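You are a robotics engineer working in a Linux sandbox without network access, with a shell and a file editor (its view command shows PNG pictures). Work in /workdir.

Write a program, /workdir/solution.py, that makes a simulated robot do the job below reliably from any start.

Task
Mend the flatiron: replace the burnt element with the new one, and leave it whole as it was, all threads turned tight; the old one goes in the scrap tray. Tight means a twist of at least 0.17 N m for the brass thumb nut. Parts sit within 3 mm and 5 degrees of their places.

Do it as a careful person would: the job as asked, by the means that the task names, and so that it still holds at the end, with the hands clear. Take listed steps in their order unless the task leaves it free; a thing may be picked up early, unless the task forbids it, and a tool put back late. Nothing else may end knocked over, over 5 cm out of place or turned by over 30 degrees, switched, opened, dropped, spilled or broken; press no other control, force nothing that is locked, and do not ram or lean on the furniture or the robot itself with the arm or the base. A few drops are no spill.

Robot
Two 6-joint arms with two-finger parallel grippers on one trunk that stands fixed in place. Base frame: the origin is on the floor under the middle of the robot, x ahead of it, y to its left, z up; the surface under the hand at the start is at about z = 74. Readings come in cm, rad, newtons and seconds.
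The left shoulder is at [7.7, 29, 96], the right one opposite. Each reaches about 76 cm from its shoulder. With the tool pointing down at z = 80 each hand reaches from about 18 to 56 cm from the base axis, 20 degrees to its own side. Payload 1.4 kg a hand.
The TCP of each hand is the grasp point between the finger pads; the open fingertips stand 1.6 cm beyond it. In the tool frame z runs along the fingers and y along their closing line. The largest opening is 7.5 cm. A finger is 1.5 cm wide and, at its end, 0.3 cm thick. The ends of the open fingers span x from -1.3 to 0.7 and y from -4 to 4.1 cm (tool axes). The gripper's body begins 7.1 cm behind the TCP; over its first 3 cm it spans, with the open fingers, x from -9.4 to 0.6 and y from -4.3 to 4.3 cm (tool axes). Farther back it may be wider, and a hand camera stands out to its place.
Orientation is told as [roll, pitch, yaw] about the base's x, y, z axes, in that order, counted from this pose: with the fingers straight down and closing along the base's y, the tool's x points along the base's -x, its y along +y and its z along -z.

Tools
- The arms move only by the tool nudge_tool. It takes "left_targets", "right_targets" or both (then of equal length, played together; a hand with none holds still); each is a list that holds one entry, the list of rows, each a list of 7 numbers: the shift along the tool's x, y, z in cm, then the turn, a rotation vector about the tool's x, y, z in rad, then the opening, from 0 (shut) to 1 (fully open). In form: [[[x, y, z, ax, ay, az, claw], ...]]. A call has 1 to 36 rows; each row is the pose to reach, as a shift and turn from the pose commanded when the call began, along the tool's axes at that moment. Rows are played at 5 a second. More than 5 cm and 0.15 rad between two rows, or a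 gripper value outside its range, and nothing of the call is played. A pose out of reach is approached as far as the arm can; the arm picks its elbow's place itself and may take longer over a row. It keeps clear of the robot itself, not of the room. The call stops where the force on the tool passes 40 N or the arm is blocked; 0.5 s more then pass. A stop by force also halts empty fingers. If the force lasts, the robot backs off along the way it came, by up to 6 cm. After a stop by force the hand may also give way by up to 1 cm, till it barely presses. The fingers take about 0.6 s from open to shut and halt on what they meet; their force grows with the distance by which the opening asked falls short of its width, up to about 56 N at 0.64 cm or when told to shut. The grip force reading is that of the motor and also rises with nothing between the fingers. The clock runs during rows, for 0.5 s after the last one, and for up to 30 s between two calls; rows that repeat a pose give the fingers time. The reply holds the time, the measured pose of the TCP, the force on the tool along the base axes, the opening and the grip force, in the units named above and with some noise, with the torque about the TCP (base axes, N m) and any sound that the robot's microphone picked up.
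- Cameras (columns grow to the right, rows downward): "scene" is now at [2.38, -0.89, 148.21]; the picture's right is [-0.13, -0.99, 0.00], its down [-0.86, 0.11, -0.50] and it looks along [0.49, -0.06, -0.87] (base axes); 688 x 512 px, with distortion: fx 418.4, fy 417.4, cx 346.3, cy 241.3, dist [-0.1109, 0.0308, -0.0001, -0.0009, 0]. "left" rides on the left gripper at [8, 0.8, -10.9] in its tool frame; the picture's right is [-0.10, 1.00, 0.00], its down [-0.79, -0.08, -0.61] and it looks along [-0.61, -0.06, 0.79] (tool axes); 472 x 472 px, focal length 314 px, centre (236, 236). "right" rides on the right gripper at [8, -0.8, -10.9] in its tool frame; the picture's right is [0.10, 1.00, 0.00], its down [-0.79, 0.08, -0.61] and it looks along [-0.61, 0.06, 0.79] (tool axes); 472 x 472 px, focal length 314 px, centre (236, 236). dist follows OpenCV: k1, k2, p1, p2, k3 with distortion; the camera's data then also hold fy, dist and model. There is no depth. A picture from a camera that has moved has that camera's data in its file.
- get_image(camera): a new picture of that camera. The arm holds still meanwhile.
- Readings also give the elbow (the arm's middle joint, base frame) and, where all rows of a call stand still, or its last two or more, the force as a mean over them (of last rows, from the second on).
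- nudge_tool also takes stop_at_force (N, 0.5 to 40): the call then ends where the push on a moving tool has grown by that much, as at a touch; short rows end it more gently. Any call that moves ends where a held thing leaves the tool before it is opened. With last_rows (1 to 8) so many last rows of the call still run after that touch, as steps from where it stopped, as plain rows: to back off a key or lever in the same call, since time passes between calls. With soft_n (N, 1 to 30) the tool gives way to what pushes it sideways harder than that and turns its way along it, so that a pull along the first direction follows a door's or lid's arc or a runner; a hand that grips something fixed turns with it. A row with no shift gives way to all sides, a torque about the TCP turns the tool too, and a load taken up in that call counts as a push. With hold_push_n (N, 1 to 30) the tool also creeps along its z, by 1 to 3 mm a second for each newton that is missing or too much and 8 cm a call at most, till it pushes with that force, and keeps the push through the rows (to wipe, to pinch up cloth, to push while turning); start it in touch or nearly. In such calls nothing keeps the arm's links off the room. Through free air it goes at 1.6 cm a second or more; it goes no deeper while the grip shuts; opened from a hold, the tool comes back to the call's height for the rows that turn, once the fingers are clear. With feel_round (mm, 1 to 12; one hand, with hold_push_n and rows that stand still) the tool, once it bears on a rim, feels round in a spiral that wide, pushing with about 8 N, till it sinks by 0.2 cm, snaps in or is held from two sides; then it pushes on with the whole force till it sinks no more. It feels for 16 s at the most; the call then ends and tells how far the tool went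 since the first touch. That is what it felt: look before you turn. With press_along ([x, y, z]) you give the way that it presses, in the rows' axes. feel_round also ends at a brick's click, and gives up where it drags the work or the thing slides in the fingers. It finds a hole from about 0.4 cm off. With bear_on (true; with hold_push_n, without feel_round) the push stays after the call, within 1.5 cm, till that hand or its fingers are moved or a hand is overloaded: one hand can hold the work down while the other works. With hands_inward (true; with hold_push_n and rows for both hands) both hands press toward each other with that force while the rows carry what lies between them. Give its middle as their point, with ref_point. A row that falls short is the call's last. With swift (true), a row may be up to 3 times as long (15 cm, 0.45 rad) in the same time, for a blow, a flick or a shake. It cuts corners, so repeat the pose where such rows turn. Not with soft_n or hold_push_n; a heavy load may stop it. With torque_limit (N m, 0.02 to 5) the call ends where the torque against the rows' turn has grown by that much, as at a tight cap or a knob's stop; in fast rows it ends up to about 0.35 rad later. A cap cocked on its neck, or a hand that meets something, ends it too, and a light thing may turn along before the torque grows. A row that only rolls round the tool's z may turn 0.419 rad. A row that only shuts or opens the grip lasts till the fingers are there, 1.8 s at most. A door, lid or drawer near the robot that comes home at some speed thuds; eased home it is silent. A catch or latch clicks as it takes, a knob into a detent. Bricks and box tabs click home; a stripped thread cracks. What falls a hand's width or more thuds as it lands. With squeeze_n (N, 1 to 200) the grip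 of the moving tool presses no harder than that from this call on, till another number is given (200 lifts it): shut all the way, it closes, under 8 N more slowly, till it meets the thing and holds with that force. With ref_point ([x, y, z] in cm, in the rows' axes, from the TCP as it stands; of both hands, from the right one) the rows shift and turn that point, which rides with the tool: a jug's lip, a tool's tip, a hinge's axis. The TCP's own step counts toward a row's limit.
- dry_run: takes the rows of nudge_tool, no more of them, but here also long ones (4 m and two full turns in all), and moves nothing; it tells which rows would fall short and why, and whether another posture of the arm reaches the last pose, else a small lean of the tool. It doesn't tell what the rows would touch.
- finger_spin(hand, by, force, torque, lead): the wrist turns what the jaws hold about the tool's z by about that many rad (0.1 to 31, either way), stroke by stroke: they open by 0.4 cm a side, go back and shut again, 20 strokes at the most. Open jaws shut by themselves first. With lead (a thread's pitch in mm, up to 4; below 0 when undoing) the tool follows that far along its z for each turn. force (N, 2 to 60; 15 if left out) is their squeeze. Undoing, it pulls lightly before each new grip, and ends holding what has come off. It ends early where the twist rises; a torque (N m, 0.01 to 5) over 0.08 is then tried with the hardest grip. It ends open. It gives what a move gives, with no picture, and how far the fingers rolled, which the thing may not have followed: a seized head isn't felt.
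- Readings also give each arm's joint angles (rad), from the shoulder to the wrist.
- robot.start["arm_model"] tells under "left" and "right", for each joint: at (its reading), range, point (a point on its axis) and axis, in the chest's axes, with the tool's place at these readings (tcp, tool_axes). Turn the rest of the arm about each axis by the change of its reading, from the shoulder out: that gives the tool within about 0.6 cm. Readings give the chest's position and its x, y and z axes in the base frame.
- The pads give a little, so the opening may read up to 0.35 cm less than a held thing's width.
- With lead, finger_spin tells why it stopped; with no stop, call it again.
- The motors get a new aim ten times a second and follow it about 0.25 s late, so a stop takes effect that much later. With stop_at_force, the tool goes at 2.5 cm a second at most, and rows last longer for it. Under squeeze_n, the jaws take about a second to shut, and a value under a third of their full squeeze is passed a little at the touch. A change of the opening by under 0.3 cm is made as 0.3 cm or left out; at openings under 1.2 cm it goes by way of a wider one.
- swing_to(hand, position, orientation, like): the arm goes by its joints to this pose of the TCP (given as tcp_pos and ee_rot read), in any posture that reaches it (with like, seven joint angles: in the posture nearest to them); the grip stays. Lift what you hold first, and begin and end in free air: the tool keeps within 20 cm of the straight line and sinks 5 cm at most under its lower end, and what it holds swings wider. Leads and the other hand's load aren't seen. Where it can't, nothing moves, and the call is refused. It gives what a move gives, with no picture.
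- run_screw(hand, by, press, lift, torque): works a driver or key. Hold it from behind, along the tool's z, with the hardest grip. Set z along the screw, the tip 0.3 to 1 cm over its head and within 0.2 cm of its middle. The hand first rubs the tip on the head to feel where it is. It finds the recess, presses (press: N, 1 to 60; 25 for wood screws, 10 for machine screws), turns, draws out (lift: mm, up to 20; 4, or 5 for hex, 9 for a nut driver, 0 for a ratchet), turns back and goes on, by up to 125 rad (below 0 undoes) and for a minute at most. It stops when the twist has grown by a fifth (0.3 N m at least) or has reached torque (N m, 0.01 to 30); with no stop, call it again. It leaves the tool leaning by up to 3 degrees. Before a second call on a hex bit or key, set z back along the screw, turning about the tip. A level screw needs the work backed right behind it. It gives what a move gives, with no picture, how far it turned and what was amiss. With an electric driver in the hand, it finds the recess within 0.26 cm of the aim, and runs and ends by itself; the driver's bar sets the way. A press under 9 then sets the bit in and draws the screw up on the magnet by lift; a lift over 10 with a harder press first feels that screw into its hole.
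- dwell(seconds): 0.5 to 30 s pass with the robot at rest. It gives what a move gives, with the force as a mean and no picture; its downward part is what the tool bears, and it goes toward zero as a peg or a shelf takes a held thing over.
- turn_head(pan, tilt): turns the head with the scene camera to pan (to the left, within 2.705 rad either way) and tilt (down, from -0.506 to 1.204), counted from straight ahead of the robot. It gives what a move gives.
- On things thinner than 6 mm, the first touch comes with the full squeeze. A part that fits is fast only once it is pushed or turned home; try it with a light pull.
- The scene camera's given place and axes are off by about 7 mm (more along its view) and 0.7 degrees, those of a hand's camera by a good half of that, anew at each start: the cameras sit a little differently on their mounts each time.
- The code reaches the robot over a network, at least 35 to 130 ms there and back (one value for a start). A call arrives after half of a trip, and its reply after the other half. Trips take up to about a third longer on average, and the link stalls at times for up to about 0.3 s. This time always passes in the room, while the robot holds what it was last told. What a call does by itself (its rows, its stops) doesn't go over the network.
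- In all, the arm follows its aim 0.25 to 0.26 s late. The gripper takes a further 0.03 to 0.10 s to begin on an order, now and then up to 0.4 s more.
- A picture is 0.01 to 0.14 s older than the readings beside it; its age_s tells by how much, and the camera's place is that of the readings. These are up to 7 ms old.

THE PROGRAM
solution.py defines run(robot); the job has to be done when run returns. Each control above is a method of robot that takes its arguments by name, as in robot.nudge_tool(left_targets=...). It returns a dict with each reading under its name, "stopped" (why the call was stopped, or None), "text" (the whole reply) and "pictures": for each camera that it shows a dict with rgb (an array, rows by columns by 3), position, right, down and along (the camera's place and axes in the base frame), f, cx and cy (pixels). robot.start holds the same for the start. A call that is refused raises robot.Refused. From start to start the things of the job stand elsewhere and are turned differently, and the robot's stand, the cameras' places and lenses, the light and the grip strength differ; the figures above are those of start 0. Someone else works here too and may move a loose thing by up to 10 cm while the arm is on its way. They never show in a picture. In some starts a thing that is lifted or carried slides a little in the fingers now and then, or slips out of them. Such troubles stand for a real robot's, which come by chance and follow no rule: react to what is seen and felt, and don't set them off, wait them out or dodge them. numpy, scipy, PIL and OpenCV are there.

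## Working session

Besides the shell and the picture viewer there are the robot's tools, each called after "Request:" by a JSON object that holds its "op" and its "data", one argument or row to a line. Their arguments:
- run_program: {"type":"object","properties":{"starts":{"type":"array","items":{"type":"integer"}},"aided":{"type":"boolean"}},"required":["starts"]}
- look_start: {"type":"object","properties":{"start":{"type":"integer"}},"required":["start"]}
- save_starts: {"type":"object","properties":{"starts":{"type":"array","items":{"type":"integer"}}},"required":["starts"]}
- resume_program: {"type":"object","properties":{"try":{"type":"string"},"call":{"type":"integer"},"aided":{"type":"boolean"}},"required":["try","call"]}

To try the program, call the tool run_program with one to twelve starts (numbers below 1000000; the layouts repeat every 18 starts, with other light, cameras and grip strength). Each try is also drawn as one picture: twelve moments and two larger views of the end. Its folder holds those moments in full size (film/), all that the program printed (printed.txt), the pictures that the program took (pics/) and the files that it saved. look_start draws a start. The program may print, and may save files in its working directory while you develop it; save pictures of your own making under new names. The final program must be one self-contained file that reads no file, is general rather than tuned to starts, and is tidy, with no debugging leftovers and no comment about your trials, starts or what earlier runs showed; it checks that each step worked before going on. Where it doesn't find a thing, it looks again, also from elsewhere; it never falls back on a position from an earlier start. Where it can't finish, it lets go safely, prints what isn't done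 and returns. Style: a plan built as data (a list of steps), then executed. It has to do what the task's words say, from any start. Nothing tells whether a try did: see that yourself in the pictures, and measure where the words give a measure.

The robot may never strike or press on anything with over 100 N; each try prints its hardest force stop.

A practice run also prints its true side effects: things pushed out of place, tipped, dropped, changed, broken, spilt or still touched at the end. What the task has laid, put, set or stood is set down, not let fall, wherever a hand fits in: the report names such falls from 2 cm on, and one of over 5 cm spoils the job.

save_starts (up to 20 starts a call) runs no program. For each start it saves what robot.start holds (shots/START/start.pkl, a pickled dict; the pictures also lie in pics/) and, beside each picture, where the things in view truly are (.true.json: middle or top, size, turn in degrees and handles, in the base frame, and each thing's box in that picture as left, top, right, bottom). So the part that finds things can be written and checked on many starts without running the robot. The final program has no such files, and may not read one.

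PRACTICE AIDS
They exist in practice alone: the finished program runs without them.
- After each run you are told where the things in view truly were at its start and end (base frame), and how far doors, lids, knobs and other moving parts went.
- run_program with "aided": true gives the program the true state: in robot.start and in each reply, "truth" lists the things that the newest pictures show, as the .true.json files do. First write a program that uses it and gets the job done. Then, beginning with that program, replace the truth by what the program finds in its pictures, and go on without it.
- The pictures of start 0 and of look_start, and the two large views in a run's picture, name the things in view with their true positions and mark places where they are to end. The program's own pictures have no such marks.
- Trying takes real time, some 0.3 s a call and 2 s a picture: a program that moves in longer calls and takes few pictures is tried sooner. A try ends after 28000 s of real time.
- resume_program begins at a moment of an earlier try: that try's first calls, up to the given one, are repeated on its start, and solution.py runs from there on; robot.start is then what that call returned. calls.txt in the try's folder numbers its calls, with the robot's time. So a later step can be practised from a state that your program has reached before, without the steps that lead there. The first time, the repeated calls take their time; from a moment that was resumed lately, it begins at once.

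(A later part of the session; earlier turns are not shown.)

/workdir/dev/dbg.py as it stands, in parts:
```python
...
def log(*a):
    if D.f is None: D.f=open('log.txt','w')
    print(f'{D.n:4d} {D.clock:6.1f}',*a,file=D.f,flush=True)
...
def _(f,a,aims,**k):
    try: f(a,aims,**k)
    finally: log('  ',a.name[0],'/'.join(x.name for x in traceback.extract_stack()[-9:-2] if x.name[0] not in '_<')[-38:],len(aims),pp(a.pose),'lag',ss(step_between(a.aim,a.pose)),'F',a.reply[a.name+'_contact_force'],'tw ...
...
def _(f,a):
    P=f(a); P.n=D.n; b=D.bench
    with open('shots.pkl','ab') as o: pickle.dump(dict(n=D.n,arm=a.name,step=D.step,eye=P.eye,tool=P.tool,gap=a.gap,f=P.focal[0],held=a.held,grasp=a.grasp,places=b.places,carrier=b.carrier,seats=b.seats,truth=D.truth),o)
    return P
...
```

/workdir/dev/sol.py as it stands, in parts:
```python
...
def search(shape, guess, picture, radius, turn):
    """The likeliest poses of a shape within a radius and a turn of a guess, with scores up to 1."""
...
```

```bash
cd /workdir && cat > dev/lg.sh <<'EOF'
#!/bin/sh
# lg.sh run from to [width]
awk -v a=$2 -v b=$3 '$1>=a && $1<=b' /workdir/runs/$1/log.txt | sed -E 's/^ *([0-9]+) +[0-9.]+ +/\1 /; s/^([0-9]+ [rl]) [a-z_\/]*\/([a-z_]+\/[a-z_]+) /\1 \2 /; s/ +/ /g; s/\[ /[/g; s/ \]/]/g; s/ o[0-9]{4}_.*//' | cut -c1-${4:-190}
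EOF
chmod +x dev/lg.sh; dev/lg.sh 018_start4 104 128
```

```text
104 r travel/swing 13 [44.01 -1.45 89.93 y107.5 t[-5.2 13.7]] lag [0.04 -0.25 0.08][0.2 -0.3 0.2] F [-1.1, -1.0, 0.5] tw 0.02 g 4.41 0.1
105 r glide/steer 1 [43.95 -1.18 89.90 y107.0 t[-5.3 13.6]] lag [0.02 -0.22 0.13][0.1 -0.4 -0.1] F [-0.3, 0.1, -0.6] tw 0.02 g 4.41 0.1
106 r glide/steer 2 [44.00 -1.11 88.19 y107.0 t[-5.3 13.6]] lag [0.06 -0.15 0.36][0.2 -0.5 -0.1] F [-0.1, 0.3, 0.6] tw 0.0 g 4.41 0.0
107 r glide/steer 3 [44.03 -1.00 86.09 y107.2 t[-5.4 13.7]] lag [0.13 0.05 0.4][0.3 -0.4 -0.1] F [1.5, 0.0, -0.4] tw 0.02 g 4.41 0.0
108 r glide/steer 2 [43.89 -1.13 84.10 y107.4 t[-5.4 13.5]] lag [0.04 0.12 0.39][0.3 -0.5 0.] F [1.1, 0.7, 0.8] tw 0.01 g 4.41 0.1
109 r grip/set_fingers 1 [43.97 -1.09 84.04 y107.3 t[-5.4 13.6]] lag [0.12 0.16 0.33][0.3 -0.5 -0.] F [-1.6, -0.1, 2.0] tw -0.14 g 2.55 54.5
110 r take/lift 6 [43.93 -1.03 84.35 y107.2 t[-5.7 13.7]] lag [-0.04 0.06 0.01][0.2 0.3 -0.] F [0.9, 0.9, -12.8] tw 0.01 g 2.55 54.1
111 r glide/steer 2 [43.54 -1.27 84.76 y106.8 t[-6.8 12.9]] lag [-0.44 -0.15 -0.93][-0.6 1.6 -0.1] F [-1.7, -0.2, -13.2] tw 0.01 g 2.55 54.1
112 r glide/steer 3 [43.94 -1.27 86.34 y107.4 t[-5.4 12.8]] lag [-0.47 -0.34 -1.63][-1.4 1.6 0.1] F [1.4, -0.3, -13.9] tw -0.03 g 2.55 54.6
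113 r glide/steer 1 [43.99 -1.27 86.79 y107.3 t[-5.2 12.8]] lag [-0.44 -0.46 -1.54][-1.9 1.4 0.1] F [-1.4, -0.7, -14.0] tw 0.0 g 2.55 54.3
114 GRASP soleplate d [-0.02 0.05 -0.09][-0.4 -0.4 0.1] nom [-0.1 0.04 -0.19][-0.4 -0.3 0.2] share [0.88] [43.97 -2.31 76.50 y-72.7 t[0.6 1.]]
114 T soleplate [43.8, -2.2, 83.4] -73.0 1 [77.2, 89.6]
115 TEXT ['stopped in row 5 (right hand): the held thing left the tool; the commanded pose is now the measured one']
115 TROUBLE the right arm was stopped: stopped in row 5 (right hand): the held thing left the tool; the commanded pose is now the measured one
115 r travel/swing 18 [46.22 -7.80 93.64 y102.6 t[2. 20.5]] lag [0. 0. 0.][0. 0. 0.] F [-0.3, 0.3, 0.3] tw -0.02 g 0.0 41.6
115 RECOVER
115 T soleplate [44.7, -5.7, 80.9] -75.0 0 [74.9, 86.9]
115 T new element [49.1, -36.6, 76.6] -88.0 0 [75.7, 77.6]
115 T chrome cover [44.7, -5.7, 78.0] -75.0 0 [75.7, 80.3]
115 T red heat knob [44.5, -4.9, 80.9] -75.0 0 [80.3, 81.6]
115 T black iron handle [44.4, -4.6, 82.9] -75.0 0 [80.3, 85.5]
115 T brass thumb nut [43.2, -0.3, 86.3] -75.0 0 [85.5, 87.1]
115 T brass thumb nut [45.7, -9.3, 86.3] -75.0 0 [85.5, 87.1]
115 T scrap None -88.0 None None
115 T iron repair board [37.9, -6.7, 74.8] -88.0 0 [74.0, 75.7]
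115 T scrap tray [45.8, 22.6, 76.3] -88.0 0 [74.9, 77.7]
116 r recover/set_fingers 1 [46.25 -7.82 93.63 y102.6 t[2. 20.4]] lag [0.02 -0.02 -0.01][-0.1 -0. -0.] F [0.5, -0.4, 0.5] tw 0.01 g 1.2 0.0
117 r travel/swing 12 [27.04 -41.93 100.03 y151.8 t[8.7 -4.5]] lag [0.04 0.07 0.03][0.1 -0.2 0.5] F [0.5, -0.5, 0.4] tw -0.02 g 1.2 0.0
120 r travel/swing 13 [46.98 -6.96 91.24 y100.8 t[-2.5 13.6]] lag [-0.18 -0.28 0.14][-0.4 -0.2 0.] F [-0.9, -0.2, -1.0] tw 0.03 g 4.41 0.1
121 r glance/snapshot 1 [46.96 -6.93 91.25 y100.8 t[-2.5 13.6]] lag [-0.2 -0.25 0.15][-0.4 -0.2 0.1] F [-1.0, -0.9, 0.7] tw 0.01 g 4.41 0.1
122 SEE soleplate False [45.76 -7.16 74.78 y-72.0 t[-0.1 -0.]] d [-1.54 0.25 -0.12][0. -0.1 7.3] score [0.31 0.27 0.27] share [0.28 0.23 0.21 0.29] view [0.97 0.96 0.97 0.96] 0.6s
122 T soleplate [44.7, -5.7, 80.9] -75.0 0 [74.9, 86.9]
123 r travel/swing 6 [38.50 -5.55 99.30 y126.8 t[7.2 -0.4]] lag [0.16 -0.03 -0.12][-0.1 0.5 -0.5] F [1.6, 1.4, 0.5] tw -0.03 g 4.41 0.1
124 r views/snapshot 1 [38.47 -5.55 99.38 y126.9 t[7.3 -0.3]] lag [0.14 -0.03 -0.04][0. 0.4 -0.4] F [-0.2, 0.9, 0.0] tw 0.0 g 4.41 0.0
126 r travel/swing 11 [43.05 -6.65 97.05 y-167.7 t[5.9 14.1]] lag [-0.18 0.06 0.04][-0.2 0. -0.1] F [-1.5, -0.7, 0.7] tw -0.03 g 4.41 0.0
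127 r views/snapshot 1 [43.05 -6.66 97.07 y-167.6 t[6. 14.2]] lag [-0.17 0.05 0.06][-0.1 -0.1 -0.1] F [-0.6, 0.0, 0.5] tw -0.04 g 4.41 0.0
128 SEE soleplate True [44.80 -5.92 73.59 y-74.7 t[1.5 0.1]] d [-2.5 1.49 -1.31][-0.1 1.5 4.6] score [0.6 0.55 0.5] share [0.53 0.95 0.45 0.94] view [1. 1. 1. 0.99] 0.8s
128 T soleplate [44.7, -5.7, 80.9] -75.0 0 [74.9, 86.9]
128 TROUBLE the soleplate has been moved
128 RECOVER
128 T soleplate [44.7, -5.7, 80.9] -75.0 0 [74.9, 86.9]
128 T new element [49.1, -36.6, 76.6] -88.0 0 [75.7, 77.6]
128 T chrome cover [44.7, -5.7, 78.0] -75.0 0 [75.7, 80.3]
128 T red heat knob [44.5, -4.9, 80.9] -75.0 0 [80.3, 81.6]
128 T black iron handle [44.4, -4.6, 82.9] -75.0 0 [80.3, 85.5]
128 T brass thumb nut [43.2, -0.3, 86.3] -75.0 0 [85.5, 87.1]
128 T brass thumb nut [45.7, -9.3, 86.3] -75.0 0 [85.5, 87.1]
128 T scrap None -88.0 None None
128 T iron repair board [37.9, -6.7, 74.8] -88.0 0 [74.0, 75.7]
128 T scrap tray [45.8, 22.6, 76.3] -88.0 0 [74.9, 77.7]
```

```bash
cd /workdir && dev/lg.sh 018_start4 324 350 170 | grep -v -E "T (scrap|iron rep|new el|brass)"
```

```text
324 r glide/steer 3 [28.37 -33.25 84.52 y-111.9 t[-1.2 0.]] lag [0.21 0.02 0.29][0.2 -0.2 -0.1] F [0.2, -0.3, 0.8] tw -0.03 g 4.16 0.1
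325 r glide/steer 1 [28.36 -33.24 84.53 y-111.8 t[-1.3 0.]] lag [0.28 0. 0.21][0.3 -0. -0.2] F [0.4, 0.6, 0.2] tw -0.05 g 4.16 0.1
326 r grip/set_fingers 1 [28.25 -33.25 84.45 y-111.9 t[-1.3 -0.]] lag [0.16 -0.01 0.14][0.2 -0. -0.2] F [0.5, 0.2, 1.2] tw -0.04 g 2.55 41.5
327 r take/lift 1 [28.16 -33.28 84.64 y-111.9 t[-1.7 -0.1]] lag [-0.09 -0.03 -0.11][-0.1 0.4 0.] F [0.1, -0.1, -2.3] tw 0.0 g 2.55 41.1
328 r glide/steer 3 [28.31 -33.22 86.80 y-112.0 t[-1.4 0.]] lag [0.04 0.03 -0.11][-0. 0.1 -0.1] F [0.1, -1.1, -0.2] tw 0.03 g 1.82 0.0
329 TEXT ['stopped in row 1 (right hand): the held thing left the tool; the commanded pose is now the measured one']
329 TROUBLE the right arm was stopped: stopped in row 1 (right hand): the held thing left the tool; the commanded pose is now the measured one
329 r glide/steer 3 [28.39 -33.21 87.00 y-111.9 t[-1.3 0.]] lag [0. 0. 0.][0. 0. 0.] F [0.0, 1.0, -0.1] tw -0.02 g 0.0 41.5
329 RECOVER
329 T soleplate [27.8, -33.7, 80.9] -112.0 0 [74.9, 86.9]
329 T chrome cover [27.8, -33.7, 78.0] -112.0 0 [75.7, 80.3]
329 T red heat knob [28.1, -32.9, 80.9] -112.0 0 [80.3, 81.6]
329 T black iron handle [28.1, -32.6, 82.9] -112.0 0 [80.3, 85.5]
330 r recover/set_fingers 1 [28.40 -33.22 87.00 y-112.0 t[-1.3 -0.]] lag [0.01 -0.01 -0.][-0.1 0. -0.1] F [-0.3, -0.1, -0.6] tw 0.01 g 1.2 0.1
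331 r withdraw/travel 2 [28.30 -33.22 90.03 y-111.9 t[-1.7 -0.]] lag [-0.08 -0.01 -0.15][-0.1 0.3 0.] F [-0.9, -0.2, -1.0] tw -0.02 g 1.2 0.0
332 r travel/swing 15 [26.93 -42.01 99.71 y151.8 t[8.3 -4.4]] lag [-0.07 -0.01 -0.29][0.1 0.2 0.5] F [0.6, -0.4, -0.4] tw 0.08 g 1.2 0.0
334 STEP 9 take off the knob 1626
335 r travel/swing 15 [28.32 -33.15 90.49 y-112.4 t[-0.9 0.1]] lag [0.12 0.05 0.13][0.2 -0.3 -0.6] F [-0.3, -0.5, 0.4] tw -0.02 g 5.59 0.1
336 r glance/snapshot 1 [28.31 -33.15 90.49 y-112.4 t[-0.9 0.1]] lag [0.11 0.06 0.13][0.2 -0.3 -0.6] F [0.5, 0.1, -0.3] tw 0.0 g 5.59 0.0
337 SEE soleplate True [27.68 -34.09 74.18 y-111.6 t[1.3 0.1]] d [0. 0.06 0.02][-0. 0.1 0.1] score [0.37 0.36 0.35] share [0.62 0.62 0.23 0.62] view [0.92 0.92 0.91 0.92]
337 T soleplate [27.8, -33.7, 80.9] -112.0 0 [74.9, 86.9]
338 r glide/steer 1 [28.25 -33.20 90.34 y-111.5 t[-1.3 -0.3]] lag [0.11 0.03 0.11][0. -0.3 -0.5] F [-0.2, 0.3, 0.5] tw 0.0 g 5.59 0.1
339 r glide/steer 3 [28.26 -33.18 88.14 y-111.3 t[-1.3 -0.3]] lag [0.12 0.04 0.12][0. -0.3 -0.3] F [0.2, 0.0, -0.5] tw -0.01 g 5.59 0.0
340 r glide/steer 3 [28.17 -33.16 86.02 y-111.4 t[-1.2 -0.2]] lag [0.06 0.05 0.23][0. -0.4 -0.1] F [0.2, -0.3, 1.2] tw 0.0 g 5.59 0.1
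341 r glide/steer 3 [28.29 -33.16 83.64 y-111.4 t[-1.4 -0.2]] lag [0.13 0.05 0.18][-0.1 -0.2 0.1] F [-0.6, -1.0, -0.4] tw 0.02 g 5.59 0.1
342 r glide/steer 3 [28.17 -33.17 81.41 y-111.7 t[-1.4 -0.2]] lag [0.09 0.02 0.13][-0.2 -0.1 0.1] F [0.1, 0.2, 0.5] tw -0.01 g 5.59 0.0
343 r grip/set_fingers 1 [28.10 -33.17 81.35 y-111.7 t[-1.4 -0.2]] lag [0.02 0.02 0.07][-0.2 -0.1 0.1] F [0.7, -0.1, 1.5] tw 0.01 g 3.88 42.8
344 r take/lift 1 [27.96 -33.15 81.47 y-111.7 t[-1.7 -0.2]] lag [-0.14 0.02 -0.18][0.1 0.3 -0.] F [0.3, 0.2, -0.2] tw -0.02 g 3.88 43.6
345 r glide/steer 2 [28.05 -33.16 82.95 y-111.6 t[-1.6 -0.2]] lag [-0.12 0.02 -0.14][0.1 0.4 0.] F [0.5, -0.2, -0.5] tw -0.01 g 3.88 43.0
346 r glide/steer 2 [28.09 -33.19 84.16 y-111.6 t[-1.5 -0.3]] lag [-0.14 0. -0.34][-0. 0.5 0.] F [0.3, 0.7, -1.5] tw -0.01 g 3.17 0.0
346 TROUBLE the knob has slipped
346 RECOVER
346 T soleplate [27.8, -33.7, 80.9] -112.0 0 [74.9, 86.9]
346 T chrome cover [27.8, -33.7, 78.0] -112.0 0 [75.7, 80.3]
346 T red heat knob [28.0, -32.9, 80.9] -113.0 0 [80.3, 81.6]
346 T black iron handle [28.2, -32.7, 82.9] -111.0 0 [80.3, 85.5]
347 r recover/set_fingers 1 [28.17 -33.15 84.34 y-111.8 t[-1.3 -0.2]] lag [-0.05 0.04 -0.16][0.1 0.3 -0.1] F [-0.3, -0.1, -0.9] tw 0.01 g 4.39 0.0
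348 r withdraw/travel 3 [28.14 -33.17 90.03 y-111.8 t[-1.3 -0.3]] lag [-0.09 0.02 -0.19][0. 0.3 -0.1] F [-0.1, 0.6, -0.2] tw -0.03 g 4.39 0.1
349 r travel/swing 15 [27.05 -41.86 99.72 y152.0 t[8.2 -4.3]] lag [0.05 0.14 -0.28][0.2 0.4 0.6] F [0.5, -0.8, -0.2] tw -0.01 g 4.39 0.0
```

```bash
cd /workdir && for s in 8 9; do n=$(grep "held thing left" runs/018_start$s/log.txt | head -1 | awk '{print $1}'); dev/lg.sh 018_start$s $((n-5)) $n 170 | grep -v -E "T (scrap|iron rep|new el|brass|black|red)|TEXT"; done
```

```text
365 r glide/steer 3 [29.87 -23.11 82.43 y132.1 t[-7.4 7.5]] lag [0.16 -0.02 0.39][0.2 -0.5 0.3] F [0.9, -0.9, 0.2] tw 0.01 g 4.99 0.1
366 r glide/steer 3 [29.88 -23.18 80.20 y132.0 t[-7.6 7.4]] lag [0.21 -0.04 0.36][0.2 -0.4 0.2] F [-0.4, -0.7, -0.1] tw -0.03 g 4.99 0.0
367 r glide/steer 3 [29.83 -23.17 78.08 y132.0 t[-7.6 7.4]] lag [0.24 -0.04 0.32][0.3 -0.4 0.2] F [-0.5, 1.0, 0.0] tw 0.0 g 4.99 0.0
368 r grip/set_fingers 1 [29.85 -23.17 78.06 y131.9 t[-7.5 7.4]] lag [0.26 -0.05 0.3][0.3 -0.4 0.1] F [2.2, -0.5, 2.3] tw 0.06 g 3.56 45.3
369 r take/lift 3 [29.83 -23.14 78.20 y132.0 t[-7.5 7.6]] lag [-0.02 0.04 -0.16][0.2 -0. 0.1] F [0.7, 1.2, -5.0] tw -0.03 g 3.56 46.2
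370 TROUBLE the right arm was stopped: stopped in row 3 (right hand): the held thing left the tool; the commanded pose is now the measured one
370 r glide/steer 3 [29.84 -22.92 81.12 y132.0 t[-7.6 8.3]] lag [0. 0. 0.][0. 0. 0.] F [1.4, 0.5, -0.4] tw 0.05 g 0.7 26.4
370 RECOVER
370 T soleplate [30.1, -23.9, 80.9] -138.0 0 [74.9, 86.9]
370 T pressure plate [29.4, -24.5, 76.8] -138.0 0 [76.0, 77.6]
370 T thermostat [31.0, -23.2, 79.0] -138.0 0 [76.8, 81.1]
370 T chrome cover [30.3, -36.9, 77.2] -170.0 0 [74.9, 79.5]
370 T burnt element [30.3, -23.8, 76.6] -138.0 0 [75.7, 77.6]
355 r glide/steer 2 [26.41 -25.14 84.56 y-91.9 t[-1.1 -0.1]] lag [0.09 -0.11 0.16][0.1 -0.4 -0.2] F [-0.3, 0.0, 0.1] tw 0.01 g 6.19 0.1
356 r glide/steer 3 [26.40 -24.90 82.54 y-91.9 t[-1.7 -0.3]] lag [0.15 0.04 0.19][0. 0. -0.3] F [0.0, -0.1, 0.3] tw 0.03 g 6.19 0.2
357 r glide/steer 3 [26.32 -24.96 80.47 y-91.4 t[-1.4 -0.1]] lag [0.14 0.1 0.16][0.1 0.1 0.] F [0.8, 0.1, -0.3] tw 0.0 g 6.19 0.0
358 r grip/set_fingers 1 [26.30 -24.98 80.39 y-91.3 t[-1.4 -0.1]] lag [0.11 0.09 0.08][0.1 0.1 0.2] F [0.5, 0.5, 1.9] tw 0.05 g 4.49 41.5
359 r take/lift 2 [26.24 -25.05 80.52 y-91.4 t[-1.5 -0.4]] lag [-0.06 -0.07 -0.17][-0.2 0.1 -0.1] F [-0.2, 0.8, -1.9] tw 0.0 g 4.49 41.3
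360 TROUBLE the right arm was stopped: stopped in row 3 (right hand): the held thing left the tool; the commanded pose is now the measured one
360 r glide/steer 3 [26.49 -24.93 82.89 y-91.2 t[-0.9 -0.1]] lag [0. 0. 0.][0. 0. 0.] F [-1.6, -0.2, 0.0] tw 0.01 g 0.03 37.4
360 RECOVER
360 T soleplate [26.3, -25.7, 80.9] -92.0 0 [74.9, 86.9]
360 T thermostat [26.2, -24.8, 78.9] -92.0 0 [76.8, 81.1]
360 T chrome cover [26.3, -25.7, 78.0] -92.0 0 [75.7, 80.3]
```

```bash
cd /workdir && dev/lg.sh 018_start4 410 520 175 | grep -v -E "T (scrap|iron rep|brass|black|red|chrome|thermo|pressure|burnt)|TEXT|travel|snapshot" | awk '!(/glide\/steer/ && ($1<468 || $1>512))'
```

```text
412 SEE new element True [49.11 -37.26 74.67 y-88.0 t[0.8 0.2]] d [-0.01 -0.14 0.17][0.1 0. -0.1] score [0.55 0.47 0.45] share [1. 1. 1. 1.] view [0.67 0.67 0.67 0.67] 0.1s
412 T new element [49.1, -36.6, 76.6] -88.0 0 [75.7, 77.6]
420 r grip/set_fingers 1 [48.70 -29.02 76.86 y-87.9 t[-0.7 -6.2]] lag [-0.1 -0.1 -0.16][-0. 0.3 -0.3] F [-0.4, -0.1, 0.1] tw 0.03 g 3.31 42.1
421 r take/lift 1 [48.69 -29.02 76.91 y-87.9 t[-0.7 -6.2]] lag [-0.01 -0. -0.25][-0. 0. 0.] F [0.4, -0.2, 0.4] tw 0.06 g 3.31 42.5
424 GRASP new element d [0.09 -0.05 -0.02][-0.2 -0.1 -0.3] nom [0.01 -0.05 -0.01][-0.1 -0.4 -0.3] share [0.89] [48.94 -37.36 77.70 y-87.7 t[1.1 0.1]]
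424 T new element [48.9, -36.7, 79.7] -87.0 0 [78.7, 80.6]
433 SEE soleplate False [30.85 -34.74 74.48 y-101.0 t[0.4 0.5]] d [3.37 -0.72 0.34][-0.2 -0.8 10.8] score [0.06 0.05 0.05] share [0.01 0.04 0.01 0.05] view [0.33 0.34 0.4 0.13
433 T soleplate [27.8, -33.7, 80.9] -112.0 0 [74.9, 86.9]
433 TROUBLE the right hand has no free way
433 RECOVER
433 T soleplate [27.8, -33.7, 80.9] -112.0 0 [74.9, 86.9]
433 T new element [22.7, -41.6, 92.2] -107.0 0 [91.2, 93.2]
436 GRASP new element d [0. -0. -0.][-0. -0. 0.] nom [0.02 -0.05 -0.01][-0.1 -0.4 -0.3] share [0.91] [44.48 -22.82 77.36 y-127.9 t[-0.6 -0.2]]
436 T new element [44.6, -22.3, 79.4] -128.0 1 [78.2, 80.6]
437 r lower/steer 4 [49.29 -16.32 77.73 y-128.1 t[-3.7 -4.8]] lag [0.24 0.06 0.45][0.3 -0.5 0.] F [1.2, -0.1, 0.1] tw 0.0 g 3.31 42.4
438 r lower/steer 2 [49.09 -16.43 76.82 y-128.1 t[-4.3 -5.1]] lag [0.02 -0.06 0.24][0.1 0.1 0.] F [-1.9, -2.4, -0.4] tw -0.03 g 3.31 42.3
439 r lower/steer 2 [49.38 -16.31 76.21 y-128.3 t[-3.6 -4.8]] lag [0.09 -0.05 0.33][0.2 0.1 -0.] F [-0.7, 0.3, -0.5] tw -0.03 g 3.31 42.5
440 r lower/steer 2 [49.44 -16.26 76.16 y-128.3 t[-3.5 -4.9]] lag [0.21 0. 0.98][0.2 -0.1 -0.1] F [1.5, 0.5, 1.3] tw 0.08 g 3.31 42.4
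440 LOWER new element [-0.13 0.06 -0.93 y-0.1 t[0.1 -0.2]]
440 T soleplate [27.8, -33.7, 80.9] -112.0 0 [74.9, 86.9]
440 T new element [44.4, -22.3, 76.0] -128.0 1 [74.9, 77.1]
441 r set_down/let_go 1 [49.26 -16.34 76.09 y-128.1 t[-3.8 -5.]] lag [-0.17 -0.08 -0.07][-0.1 0.3 0.1] F [-0.3, -0.3, 0.0] tw 0.02 g 3.31 42.1
442 r let_go/set_fingers 1 [49.27 -16.32 76.37 y-128.1 t[-3.5 -4.9]] lag [-0.16 -0.07 0.21][-0. 0.1 0.1] F [0.6, 0.1, 0.1] tw 0.04 g 5.0 0.1
451 SEE new element True [44.09 -22.87 73.81 y-127.9 t[0.2 0.2]] d [-0.08 0.06 -0.14][-0.1 0.1 -0.1] score [0.38 0.37 0.3] share [0.9 0.9 0.9 0.9] view [0.61 0.61 0.61 0.61] 0
451 T new element [44.3, -22.3, 75.8] -128.0 0 [74.9, 76.8]
457 r grip/set_fingers 1 [48.78 -16.65 75.83 y-128.1 t[16.6 21.6]] lag [0.05 0.24 0.12][0.2 -0.3 0.2] F [0.8, -0.2, 1.2] tw 0.03 g 3.33 42.7
458 r take/lift 1 [48.71 -16.62 75.95 y-128.2 t[16.2 21.5]] lag [-0.08 0.03 -0.18][-0.1 0.4 0.] F [1.0, 0.7, -0.8] tw -0.01 g 3.33 43.2
461 GRASP new element d [0.11 -0.1 -0.03][-0.7 0.4 -0.4] nom [0.14 -0.11 -0.12][-0.6 0.3 -0.6] share [0.85] [43.96 -22.93 76.53 y-127.2 t[0.8 0.1]]
461 T new element [44.1, -22.3, 78.6] -127.0 0 [77.6, 79.5]
465 GRASP new element d [0.02 -0. -0.][-0. -0.1 0.] nom [0.15 -0.11 -0.12][-0.7 0.3 -0.5] share [0.91] [44.30 -22.81 77.42 y-127.7 t[-0.3 -0.3]]
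465 T new element [44.5, -22.2, 79.5] -128.0 1 [78.3, 80.6]
466 r lower/steer 4 [49.17 -16.57 77.74 y-128.4 t[17.8 21.7]] lag [0.2 0.18 0.5][0.4 -0.6 0.2] F [-0.7, 0.6, 0.2] tw -0.01 g 3.33 42.9
467 r lower/steer 2 [48.96 -16.65 76.74 y-128.6 t[17. 21.5]] lag [0.11 0.17 0.2][0.4 -0.1 0.3] F [0.0, -0.9, -0.3] tw -0.01 g 3.33 42.5
468 r lower/steer 2 [49.20 -16.63 76.38 y-128.7 t[17.7 21.5]] lag [0.26 0.19 0.54][0.5 -0.2 0.1] F [-0.1, -0.1, 0.2] tw 0.02 g 3.33 43.1
469 r lower/steer 2 [49.13 -16.74 75.89 y-128.7 t[17.8 21.2]] lag [0.35 0.1 0.75][0.4 -0.4 -0.3] F [0.6, -0.3, 3.8] tw 0.02 g 3.33 42.5
470 r lower/steer 2 [49.11 -16.66 75.81 y-128.4 t[17.8 21.5]] lag [0.41 0.09 1.37][0.5 -0.7 -0.3] F [-0.8, -1.4, 5.6] tw 0.06 g 3.33 42.8
470 LOWER new element [-0.04 0.06 -1.26 y-0.0 t[0.3 -0.2]]
470 T soleplate [27.8, -33.7, 80.9] -112.0 0 [74.9, 86.9]
470 T new element [44.5, -22.3, 75.9] -128.0 1 [74.9, 76.9]
471 r set_down/let_go 1 [49.13 -16.64 75.89 y-128.5 t[17.8 21.5]] lag [0.02 0.01 0.08][0. 0. -0.1] F [1.2, 0.1, 0.7] tw -0.04 g 3.33 42.3
472 r let_go/set_fingers 1 [49.13 -16.64 75.86 y-128.5 t[17.8 21.5]] lag [0.02 0.01 0.05][0. 0. -0.1] F [-0.5, -0.1, 0.2] tw -0.01 g 5.02 0.2
473 r glide/steer 3 [48.84 -16.72 77.70 y-128.6 t[17.5 21.4]] lag [-0.27 -0.06 -0.37][-0.1 0.4 -0.] F [0.2, -0.3, -0.3] tw 0.03 g 5.02 0.0
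474 r glide/steer 3 [49.19 -16.60 80.25 y-128.6 t[17.4 21.4]] lag [-0.21 -0.02 -0.47][-0.3 0.8 0.] F [0.1, -0.2, -0.7] tw 0.01 g 5.02 0.0
478 SEE new element True [44.32 -22.84 73.80 y-128.4 t[-0.2 -0.1]] d [0.02 0.04 0.07][0. 0. -0.4] score [0.54 0.46 0.39] share [0.99 0.99 0.99 0.99] view [0.67 0.67 0.67 0.67]
478 T new element [44.5, -22.3, 75.8] -128.0 0 [74.9, 76.8]
479 r glide/steer 1 [49.30 -16.36 80.46 y-128.3 t[-3.5 -4.4]] lag [0.06 0.02 0.09][0.3 -0.2 0.2] F [-3.4, -1.6, -0.1] tw 0.03 g 5.02 0.1
480 r glide/steer 3 [49.46 -16.31 78.51 y-128.3 t[-3.4 -4.3]] lag [0.14 0.06 0.33][0.4 -0.3 0.2] F [0.6, 0.1, 0.9] tw 0.0 g 5.02 0.0
481 r glide/steer 3 [49.51 -16.32 76.65 y-128.4 t[-3.5 -4.4]] lag [0.19 0.08 0.9][0.3 -0.1 0.2] F [-2.9, -1.2, 3.3] tw 0.06 g 5.02 0.2
482 r glide/steer 1 [49.51 -16.32 76.63 y-128.4 t[-3.5 -4.4]] lag [0.23 0.1 1.28][0.3 -0. 0.3] F [-1.4, -0.2, 4.3] tw 0.05 g 5.0 0.1
483 r glide/steer 1 [49.51 -16.40 76.19 y-128.8 t[-3. -4.6]] lag [0.26 0.03 1.23][0.1 -0.4 -0.2] F [0.6, 0.5, 4.1] tw 0.06 g 5.02 0.0
484 r grip/set_fingers 1 [49.29 -16.43 75.62 y-128.8 t[-3.3 -4.5]] lag [0.04 -0. 0.66][0.1 -0.1 -0.1] F [0.2, 0.5, 2.9] tw 0.0 g 3.34 42.8
485 r take/lift 1 [49.21 -16.47 75.82 y-128.8 t[-3.6 -4.7]] lag [-0.08 -0.04 -0.1][-0.2 0.3 -0.] F [1.3, 0.3, -0.4] tw 0.01 g 3.34 43.2
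486 r glide/steer 2 [49.15 -16.43 76.75 y-128.7 t[-3.8 -4.7]] lag [-0.18 -0.02 -0.57][-0.2 0.7 0.] F [-1.7, -1.1, 0.3] tw 0.02 g 3.33 43.3
487 r glide/steer 2 [49.42 -16.35 78.78 y-128.7 t[-2.7 -4.4]] lag [-0.05 0.06 -0.42][-0.1 0.1 0.1] F [0.9, 0.9, -0.8] tw -0.01 g 3.33 43.1
488 GRASP new element d [0.13 -0.08 0.01][-0.6 0.6 -0.7] nom [-0.01 -0.13 -0.44][-0.7 0.5 -1.1] share [0.89] [44.39 -22.85 76.83 y-127.7 t[0.1 -0.3]]
488 T new element [44.5, -22.2, 78.8] -128.0 1 [77.7, 79.9]
496 SEE soleplate True [27.69 -34.14 74.01 y-112.1 t[1.2 0.1]] d [0.21 -0.12 -0.13][0. -0.2 -0.3] score [0.16 0.16 0.16] share [0.4 0.53 1. 0.96] view [0.29 0.24 0.2 0.31] 0.1
496 T soleplate [27.8, -33.7, 80.9] -112.0 0 [74.9, 86.9]
498 GRASP new element d [-0.02 0. -0.02][-0.1 0.2 0.] nom [-0.03 -0.13 -0.46][-0.9 0.7 -1.] share [0.84] [27.67 -34.32 88.75 y-112.2 t[1.5 0.2]]
498 T new element [27.5, -33.9, 90.3] -112.0 0 [89.4, 91.3]
499 r glide/steer 3 [31.42 -26.41 88.30 y-113.1 t[-1.9 -5.]] lag [0.14 -0.12 0.26][0.1 -0.2 -0.1] F [0.0, 0.9, -0.9] tw 0.04 g 3.33 42.8
500 r glide/steer 1 [31.25 -26.41 88.10 y-113.1 t[-2.2 -5.2]] lag [0.24 -0.05 0.11][-0. -0.2 -0.2] F [0.7, 0.0, 0.8] tw 0.02 g 3.33 42.8
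501 r glide/steer 1 [30.97 -26.50 88.13 y-113.1 t[-2.3 -5.2]] lag [0.11 -0.06 0.05][-0.1 -0.1 -0.3] F [1.6, -0.1, -1.0] tw 0.02 g 3.33 42.1
502 r tap_on/steer 4 [30.99 -26.52 87.08 y-113.1 t[-1.9 -5.2]] lag [0.07 -0.06 0.2][-0.2 -0.5 -0.3] F [0.8, -0.2, 0.3] tw -0.02 g 3.33 42.6
502 DEPTH new element 0.75 [0.01 -0.02 10.45 y-0.1 t[0. -0.3]]
502 T soleplate [27.8, -33.7, 80.9] -112.0 0 [74.9, 86.9]
502 T new element [27.8, -33.6, 86.8] -112.0 1 [85.8, 87.8]
503 r lower/steer 4 [30.98 -26.53 85.17 y-112.9 t[-2. -5.1]] lag [0.1 -0.07 0.29][-0.3 -0.7 -0.2] F [-0.5, 0.4, 0.2] tw 0.03 g 3.33 42.7
504 r lower/steer 4 [30.96 -26.45 83.25 y-112.8 t[-2.5 -4.9]] lag [0.14 -0. 0.37][-0.2 -0.4 -0.] F [0.4, 0.7, -0.2] tw -0.02 g 3.33 43.1
505 r lower/steer 4 [30.84 -26.52 81.13 y-112.8 t[-2.1 -4.8]] lag [0.1 0.01 0.24][0. -0.4 0.2] F [0.6, 0.2, 0.7] tw 0.02 g 3.33 42.8
506 r lower/steer 4 [30.84 -26.54 79.20 y-112.9 t[-2.4 -5.]] lag [0.11 -0. 0.31][0.1 -0.2 0.3] F [0.2, 0.3, 0.0] tw 0.01 g 3.33 42.6
507 r lower/steer 4 [30.74 -26.54 77.07 y-113.4 t[-2.3 -5.]] lag [0.05 -0.01 0.19][0.2 -0.2 -0.1] F [0.4, -1.3, 0.0] tw 0.01 g 3.33 42.6
508 r lower/steer 2 [30.75 -26.58 76.85 y-113.3 t[-2.3 -5.1]] lag [0.02 -0.05 0.67][0.1 -0.1 -0.3] F [-0.2, 0.1, 5.2] tw -0.04 g 3.33 41.8
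509 r lower/steer 2 [30.76 -26.58 76.82 y-113.3 t[-2.4 -5.2]] lag [0.01 -0.1 1.34][-0. -0. -0.6] F [-2.1, 0.6, 12.6] tw -0.04 g 3.33 42.7
509 LOWER new element [0.06 -0.05 0.21 y-0.3 t[-0.1 0.1]]
509 T soleplate [27.8, -33.7, 80.9] -112.0 0 [74.9, 86.9]
509 T new element [27.8, -33.6, 76.7] -112.0 0 [75.7, 77.6]
510 r put_on/let_go 1 [30.69 -26.61 76.94 y-113.3 t[-2.6 -5.2]] lag [-0.07 -0.03 0.12][-0. 0.2 0.] F [-0.5, -0.2, -1.2] tw -0.02 g 3.33 42.8
511 r let_go/set_fingers 1 [30.69 -26.63 76.93 y-113.4 t[-2.6 -5.3]] lag [-0.07 -0.05 0.11][-0.1 0.2 -0.1] F [-0.9, 0.5, -0.4] tw -0.01 g 5.04 0.0
512 r glide/steer 3 [30.58 -26.65 78.90 y-113.3 t[-2.9 -5.4]] lag [-0.18 -0.06 -0.14][-0.2 0.5 -0.1] F [0.2, -0.3, 0.3] tw 0.02 g 5.04 0.1
519 SEE soleplate True [27.64 -34.05 74.17 y-111.3 t[1.4 0.1]] d [-0.05 0.09 0.16][0. 0.2 0.8] score [0.53 0.48 0.47] share [0.87 0.87 0.86 0.9] view [0.61 0.61 0.61 0.61] 0.2
519 T soleplate [27.8, -33.7, 80.9] -112.0 0 [74.9, 86.9]
520 SITS new element True [-0.03 -0.02 0.16][-0.2 0.1 0.5] 0.96 0.7
520 T soleplate [27.8, -33.7, 80.9] -112.0 0 [74.9, 86.9]
520 T new element [27.8, -33.6, 76.6] -111.0 0 [75.7, 77.6]
520 STEP 14 free the plate 2029
```

```bash
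cd /workdir && dev/lg.sh 018_start4 521 573 175 | grep -v -E "T (scrap|iron rep|brass|black|red|chrome|thermo)|TEXT|travel|snapshot" | awk '!(/glide\/steer/ && ($1<556))'
```

```text
523 SEE plate True [37.45 -7.13 74.12 y-23.6 t[0.4 -0.4]] d [-0.02 0.07 -0.23][-0. 0.2 -0.2] score [0.66 0.48 0.47] share [0.94 0.57 0.46 0.92] view [0.94 0.93 0.93 0.95] 0.2s
523 T soleplate [27.8, -33.7, 80.9] -112.0 0 [74.9, 86.9]
523 T pressure plate [38.4, -7.1, 76.0] -23.0 0 [75.2, 76.8]
528 r pry_apart/set_fingers 1 [33.02 -4.93 76.85 y-113.4 t[-4.6 -8.7]] lag [0.06 0.22 0.27][0.1 -0.1 0.4] F [-0.8, -0.4, 1.1] tw 0.02 g 4.03 0.0
529 r pry_apart/set_fingers 1 [33.07 -4.96 76.79 y-113.6 t[-4.5 -8.5]] lag [0.12 0.2 0.2][0.2 -0.3 0.2] F [0.3, -0.9, 0.6] tw -0.02 g 4.5 0.0
530 r pry_apart/set_fingers 1 [33.11 -4.98 76.81 y-113.5 t[-4.5 -8.5]] lag [0.16 0.17 0.22][0.2 -0.3 0.3] F [-0.1, 0.5, 0.1] tw -0.01 g 5.02 0.0
531 r pry_apart/set_fingers 1 [33.17 -5.00 76.79 y-113.4 t[-4.4 -8.7]] lag [0.22 0.15 0.2][0.1 -0.4 0.4] F [0.2, -1.3, 0.7] tw -0.03 g 5.51 0.1
532 r pry_apart/set_fingers 1 [33.19 -5.03 76.80 y-113.5 t[-4.3 -8.7]] lag [0.24 0.13 0.21][0. -0.5 0.3] F [1.0, 0.4, 0.5] tw 0.01 g 6.0 0.1
533 r pry_apart/set_fingers 1 [33.19 -5.04 76.78 y-113.5 t[-4.3 -8.7]] lag [0.24 0.12 0.19][0. -0.5 0.4] F [-0.6, -0.5, 0.2] tw -0.01 g 5.02 0.0
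536 STEP 15 put on the plate 2062
539 SEE plate True [38.82 -7.87 74.04 y-25.5 t[0.5 -0.4]] d [0.09 -0.18 -0.06][-0. 0. -1.9] score [0.72 0.5 0.47] share [0.97 0.96 0.97 0.96] view [0.89 0.89 0.89 0.89] 0.1s
539 T soleplate [27.8, -33.7, 80.9] -112.0 0 [74.9, 86.9]
539 T pressure plate [39.7, -7.9, 76.0] -25.0 0 [75.2, 76.8]
544 r grip/set_fingers 1 [38.13 -7.24 76.62 y-115.5 t[-4.7 -8.3]] lag [0.09 0.18 0.29][0.2 -0.2 0.2] F [1.7, 1.2, 1.4] tw -0.03 g 3.57 43.1
545 r take/lift 3 [38.26 -7.12 76.79 y-115.5 t[-4.4 -8.1]] lag [0.13 0.11 -0.13][0.2 -0.3 -0.] F [0.2, 0.6, -4.6] tw -0.04 g 3.57 43.2
548 GRASP plate d [0.04 -0. -0.01][-0.6 0.7 -0.3] nom [0.05 -0.01 -0.03][-0.5 0.7 -0.5] share [0.96] [38.87 -7.87 77.02 y-25.2 t[1.4 -0.1]]
548 T soleplate [27.8, -33.7, 80.9] -112.0 0 [74.9, 86.9]
548 T pressure plate [39.8, -7.9, 78.8] -25.0 0 [78.0, 79.6]
556 SEE soleplate True [27.45 -33.98 74.10 y-111.4 t[1.4 -0.2]] d [-0.2 0.07 -0.07][0.3 -0. -0.1] score [0.52 0.45 0.45] share [0.91 0.34 0.66 0.93] view [0.66 0.71 0.73 0.63]
556 T soleplate [27.8, -33.7, 80.9] -112.0 0 [74.9, 86.9]
559 GRASP plate d [0. 0. 0.][0. 0.1 0.] nom [0.05 -0.01 -0.03][-0.5 0.7 -0.5] share [1.] [28.12 -33.87 88.30 y-111.4 t[0.8 -0.1]]
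559 T soleplate [27.8, -33.7, 80.9] -112.0 0 [74.9, 86.9]
559 T pressure plate [27.7, -34.6, 89.9] -112.0 0 [89.0, 90.7]
560 r glide/steer 2 [28.49 -33.10 89.36 y158.3 t[-9.1 3.1]] lag [0.4 0.24 0.05][0.1 -1.4 0.1] F [-0.1, -0.4, -3.7] tw -0.03 g 3.57 42.9
561 r glide/steer 1 [28.36 -33.20 88.98 y158.1 t[-10.1 2.9]] lag [0.31 0.2 -0.1][-0.1 -0.9 0.2] F [0.9, -0.9, -5.1] tw 0.0 g 3.57 42.6
562 r tap_on/steer 4 [28.44 -33.21 87.70 y158.2 t[-10. 3.]] lag [0.31 0.17 -0.12][-0.1 -0.8 0.3] F [0.2, 0.2, -3.8] tw -0.05 g 3.57 43.2
562 DEPTH plate 0.92 [0.03 0.03 9.98 y0.1 t[-0.1 0.1]]
562 T soleplate [27.8, -33.7, 80.9] -112.0 0 [74.9, 86.9]
562 T pressure plate [27.4, -34.8, 86.7] -111.0 0 [85.9, 87.6]
563 r lower/steer 4 [28.47 -33.18 86.80 y158.0 t[-10. 3.3]] lag [0.4 0.2 0.98][0.2 -0.6 0.2] F [3.3, 0.4, 6.7] tw 0.03 g 3.57 43.1
564 r lower/steer 4 [28.52 -33.29 86.69 y157.9 t[-9.8 3.3]] lag [0.55 0.11 2.87][0.5 -0.7 -0.1] F [3.8, -0.5, 20.4] tw 0.07 g 3.57 43.0
565 r lower/wiggle 7 [28.50 -33.30 86.69 y157.9 t[-9.5 3.4]] lag [0.53 0.1 2.87][0.5 -1. -0.1] F [3.0, -0.7, 19.8] tw 0.11 g 3.57 43.9
566 r lower/steer 2 [28.45 -33.30 86.74 y157.8 t[-9.4 3.2]] lag [0.59 0.01 2.25][0.7 -1.5 -0.5] F [3.5, 0.1, 15.3] tw 0.09 g 3.57 42.6
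567 r lower/wiggle 7 [28.45 -33.25 86.75 y157.9 t[-9.4 3.2]] lag [0.59 0.06 2.26][0.7 -1.5 -0.4] F [2.9, -1.3, 15.8] tw 0.0 g 3.57 43.5
568 r lower/steer 1 [28.44 -33.26 86.75 y157.9 t[-9.5 3.1]] lag [0.64 0.01 2.2][0.8 -1.8 -0.6] F [2.2, -2.0, 13.4] tw -0.02 g 3.57 42.8
569 r lower/wiggle 7 [28.46 -33.24 86.75 y157.9 t[-9.6 3.2]] lag [0.66 0.03 2.2][0.9 -1.7 -0.6] F [2.4, -2.1, 15.0] tw -0.07 g 3.57 43.1
570 r lower/steer 1 [28.44 -33.24 86.74 y157.9 t[-9.6 3.2]] lag [0.7 -0. 2.19][1.1 -1.9 -0.8] F [1.3, -3.8, 14.6] tw -0.04 g 3.57 42.4
571 r lower/wiggle 7 [28.45 -33.25 86.73 y157.9 t[-9.8 3.2]] lag [0.72 -0.01 2.18][1. -1.8 -0.8] F [2.0, -2.8, 14.0] tw -0.04 g 3.57 42.9
572 r lower/steer 1 [28.42 -33.24 86.74 y158.0 t[-9.4 3.]] lag [0.75 -0.04 2.2][1. -2.2 -0.9] F [3.1, -3.0, 15.3] tw -0.04 g 3.57 43.1
573 r lower/wiggle 7 [28.26 -33.24 84.56 y158.3 t[-10.3 2.5]] lag [0.59 -0.04 0.03][0.5 -1.3 -0.4] F [2.1, 1.2, -3.9] tw -0.06 g 3.57 43.0
573 TROUBLE the plate doesn't come to rest in its place
573 LOWER plate [0.09 -0.08 6.84 y0.3 t[-0.6 0.2]]
573 T soleplate [27.7, -33.7, 80.9] -112.0 0 [74.9, 86.9]
573 T pressure plate [27.3, -34.7, 83.6] -111.0 1 [82.6, 84.5]
573 RECOVER
573 T soleplate [27.7, -33.7, 80.9] -112.0 0 [74.9, 86.9]
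573 T new element [27.8, -33.6, 76.6] -111.0 0 [75.7, 77.6]
573 T pressure plate [27.3, -34.7, 83.6] -111.0 1 [82.6, 84.5]
573 END 2183
```

```bash
cd /workdir
for s in 1 6; do echo == $s; n=$(grep "STEP 13" runs/018_start$s/log.txt | awk '{print $1}'); dev/lg.sh 018_start$s $n 999 150 | grep -E "SEE|TROUBLE|T new|LOWER" | head -22; done; dev/lg.sh 018_start6 0 10 | grep -E "SEE|T iron"
```

```text
== 1
388 SEE new element True [51.18 -45.65 74.82 y-86.2 t[0.3 -0.2]] d [-0.05 -0.01 0.16][0.1 0. 0.] score [0.54 0.47 0.39] share [0.99 0.98 0.99 0.99] vi
388 T new element [51.2, -46.2, 76.6] -87.0 0 [75.7, 77.6]
396 T new element [51.2, -46.3, 79.6] -87.0 0 [78.6, 80.5]
405 SEE soleplate False [34.86 -23.52 74.27 y-110.5 t[1.1 0.2]] d [4.3 -2.95 0.][-0.2 0.1 13.1] score [0.1 0.09 0.09] share [0.03 0.04 0.02 0.03] view
405 TROUBLE the right hand has no free way
405 T new element [23.4, -25.9, 94.2] -124.0 1 [93.0, 95.4]
408 T new element [50.5, -25.9, 79.2] -70.0 1 [78.1, 80.4]
410 LOWER new element [0.07 0.16 0.81 y0.2 t[-0.5 -0.2]]
410 T new element [50.7, -26.3, 77.6] -71.0 1 [76.5, 78.7]
420 SEE new element False [50.26 -26.03 75.84 y-75.8 t[-0.3 0.4]] d [-0.33 -0.33 -0.02][0. -0. -5.7] score [0.41 0.36 0.36] share [0.47 0.44 0.32 0.47
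420 T new element [50.9, -26.3, 76.7] -71.0 13 [74.4, 79.0]
426 SEE new element True [50.29 -25.79 74.95 y-72.7 t[8.5 1.8]] d [-0.3 -0.1 -0.91][-1.5 8.8 -2.6] score [0.51 0.47 0.47] share [0.46 0.46 0.41 0.61] 
426 T new element [50.9, -26.3, 76.7] -71.0 13 [74.4, 79.0]
435 T new element [50.8, -26.4, 80.1] -74.0 7 [78.6, 81.6]
444 SEE soleplate False [33.00 -17.93 74.28 y-115.2 t[1.8 -0.7]] d [2.45 2.64 0.01][0.8 0.7 8.5] score [0.16 0.15 0.14] share [0.58 0.58 0.05 0.39] vi
444 TROUBLE the right hand has no free way
444 T new element [24.3, -27.9, 91.2] -111.0 0 [90.2, 92.2]
447 T new element [50.6, -26.0, 79.3] -71.0 1 [78.2, 80.3]
451 LOWER new element [-0.04 0.16 0.77 y0.1 t[-0.2 -0.1]]
451 T new element [50.7, -26.2, 77.6] -71.0 1 [76.5, 78.6]
461 SEE new element False [50.55 -25.60 75.75 y-71.3 t[-0.2 0.3]] d [-0.12 0.02 -0.05][0. -0. -1.4] score [0.43 0.42 0.34] share [0.46 0.5 0.34 0.45] 
461 T new element [51.3, -25.8, 76.7] -66.0 12 [74.4, 78.9]
== 6
408 SEE new element True [55.41 -47.53 74.41 y-87.7 t[0.7 -0.2]] d [0.05 -0.02 0.14][0. 0. 0.] score [0.5 0.45 0.4] share [1. 1. 1. 1.] view [0.63 0.6
408 T new element [54.9, -47.5, 76.6] -88.0 0 [75.7, 77.6]
416 T new element [54.7, -47.5, 79.8] -87.0 0 [78.8, 80.8]
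424 SEE soleplate False [28.64 -22.09 73.69 y-102.2 t[1.8 -0.6]] d [-3.57 1.39 -0.31][0.7 0.3 10.6] score [0.32 0.29 0.28] share [0.19 0.25 0.24 0.25]
424 TROUBLE the right hand has no free way
424 T new element [32.1, -34.1, 91.3] -128.0 0 [90.3, 92.4]
427 T new element [48.3, -8.8, 79.7] -43.0 1 [78.5, 80.8]
429 LOWER new element [0.08 -0.06 0.58 y-0.0 t[-0.2 0.2]]
429 T new element [48.3, -8.9, 77.6] -42.0 1 [76.5, 78.6]
439 SEE new element False [48.62 -9.08 75.46 y-45.1 t[0.2 0.3]] d [-0.28 -0.24 -0.07][-0. -0. -3.3] score [0.43 0.42 0.37] share [0.46 0.44 0.35 0.46]
439 T new element [48.4, -8.6, 76.7] -39.0 11 [74.3, 79.0]
445 SEE new element False [48.17 -9.51 75.09 y-47.9 t[3.3 3.]] d [-0.74 -0.67 -0.44][-2.8 2.9 -6.2] score [0.49 0.47 0.47] share [0.62 0.48 0.61 0.49]
445 T new element [48.4, -8.6, 76.7] -39.0 11 [74.3, 79.0]
447 SEE new element True [34.17 -45.58 74.90 y-107.9 t[-0. 0.]] d [-14.73 -36.74 -0.63][0.2 -0.3 -66.2] score [0.7 0.61 0.58] share [0.92 0.54 0.46 0.
447 T new element [48.4, -8.6, 76.7] -39.0 11 [74.3, 79.0]
453 SEE new element True [34.19 -45.61 74.68 y-109.8 t[-1.6 0.3]] d [0.01 -0.03 -0.22][-0.3 -1.6 -1.9] score [0.64 0.55 0.52] share [0.75 0.64 0.44 0.
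453 T new element [48.4, -8.6, 76.7] -39.0 11 [74.3, 79.0]
453 TROUBLE the new element has been moved
453 T new element [48.4, -8.6, 76.7] -39.0 11 [74.3, 79.0]
456 TROUBLE no hand can move the new element
456 T new element [48.4, -8.6, 76.7] -39.0 11 [74.3, 79.0]
5 SEE board False [43.07 -18.45 74.90 y-88.3 t[-0. -0.]] d [43.07 -18.45 74.9][0. -0. -88.3] score [0.64 0.58 0.52] share [0.5 0.53 0.36 0.49] view [1. 1. 1. 1.] 0.2s
5 T iron repair board [43.7, -17.6, 74.8] -88.0 0 [74.0, 75.7]
6 T iron repair board [43.7, -17.6, 74.8] -88.0 0 [74.0, 75.7]
9 SEE board False [43.12 -18.38 74.90 y-88.3 t[-0. -0.]] d [43.12 -18.38 74.9][0. 0. -88.3] score [0.63 0.57 0.52] share [0.6 0.45 0.33 0.48] view [1. 1. 1. 1.] 0.3s
9 T iron repair board [43.7, -17.6, 74.8] -88.0 0 [74.0, 75.7]
10 T iron repair board [43.7, -17.6, 74.8] -88.0 0 [74.0, 75.7]
```

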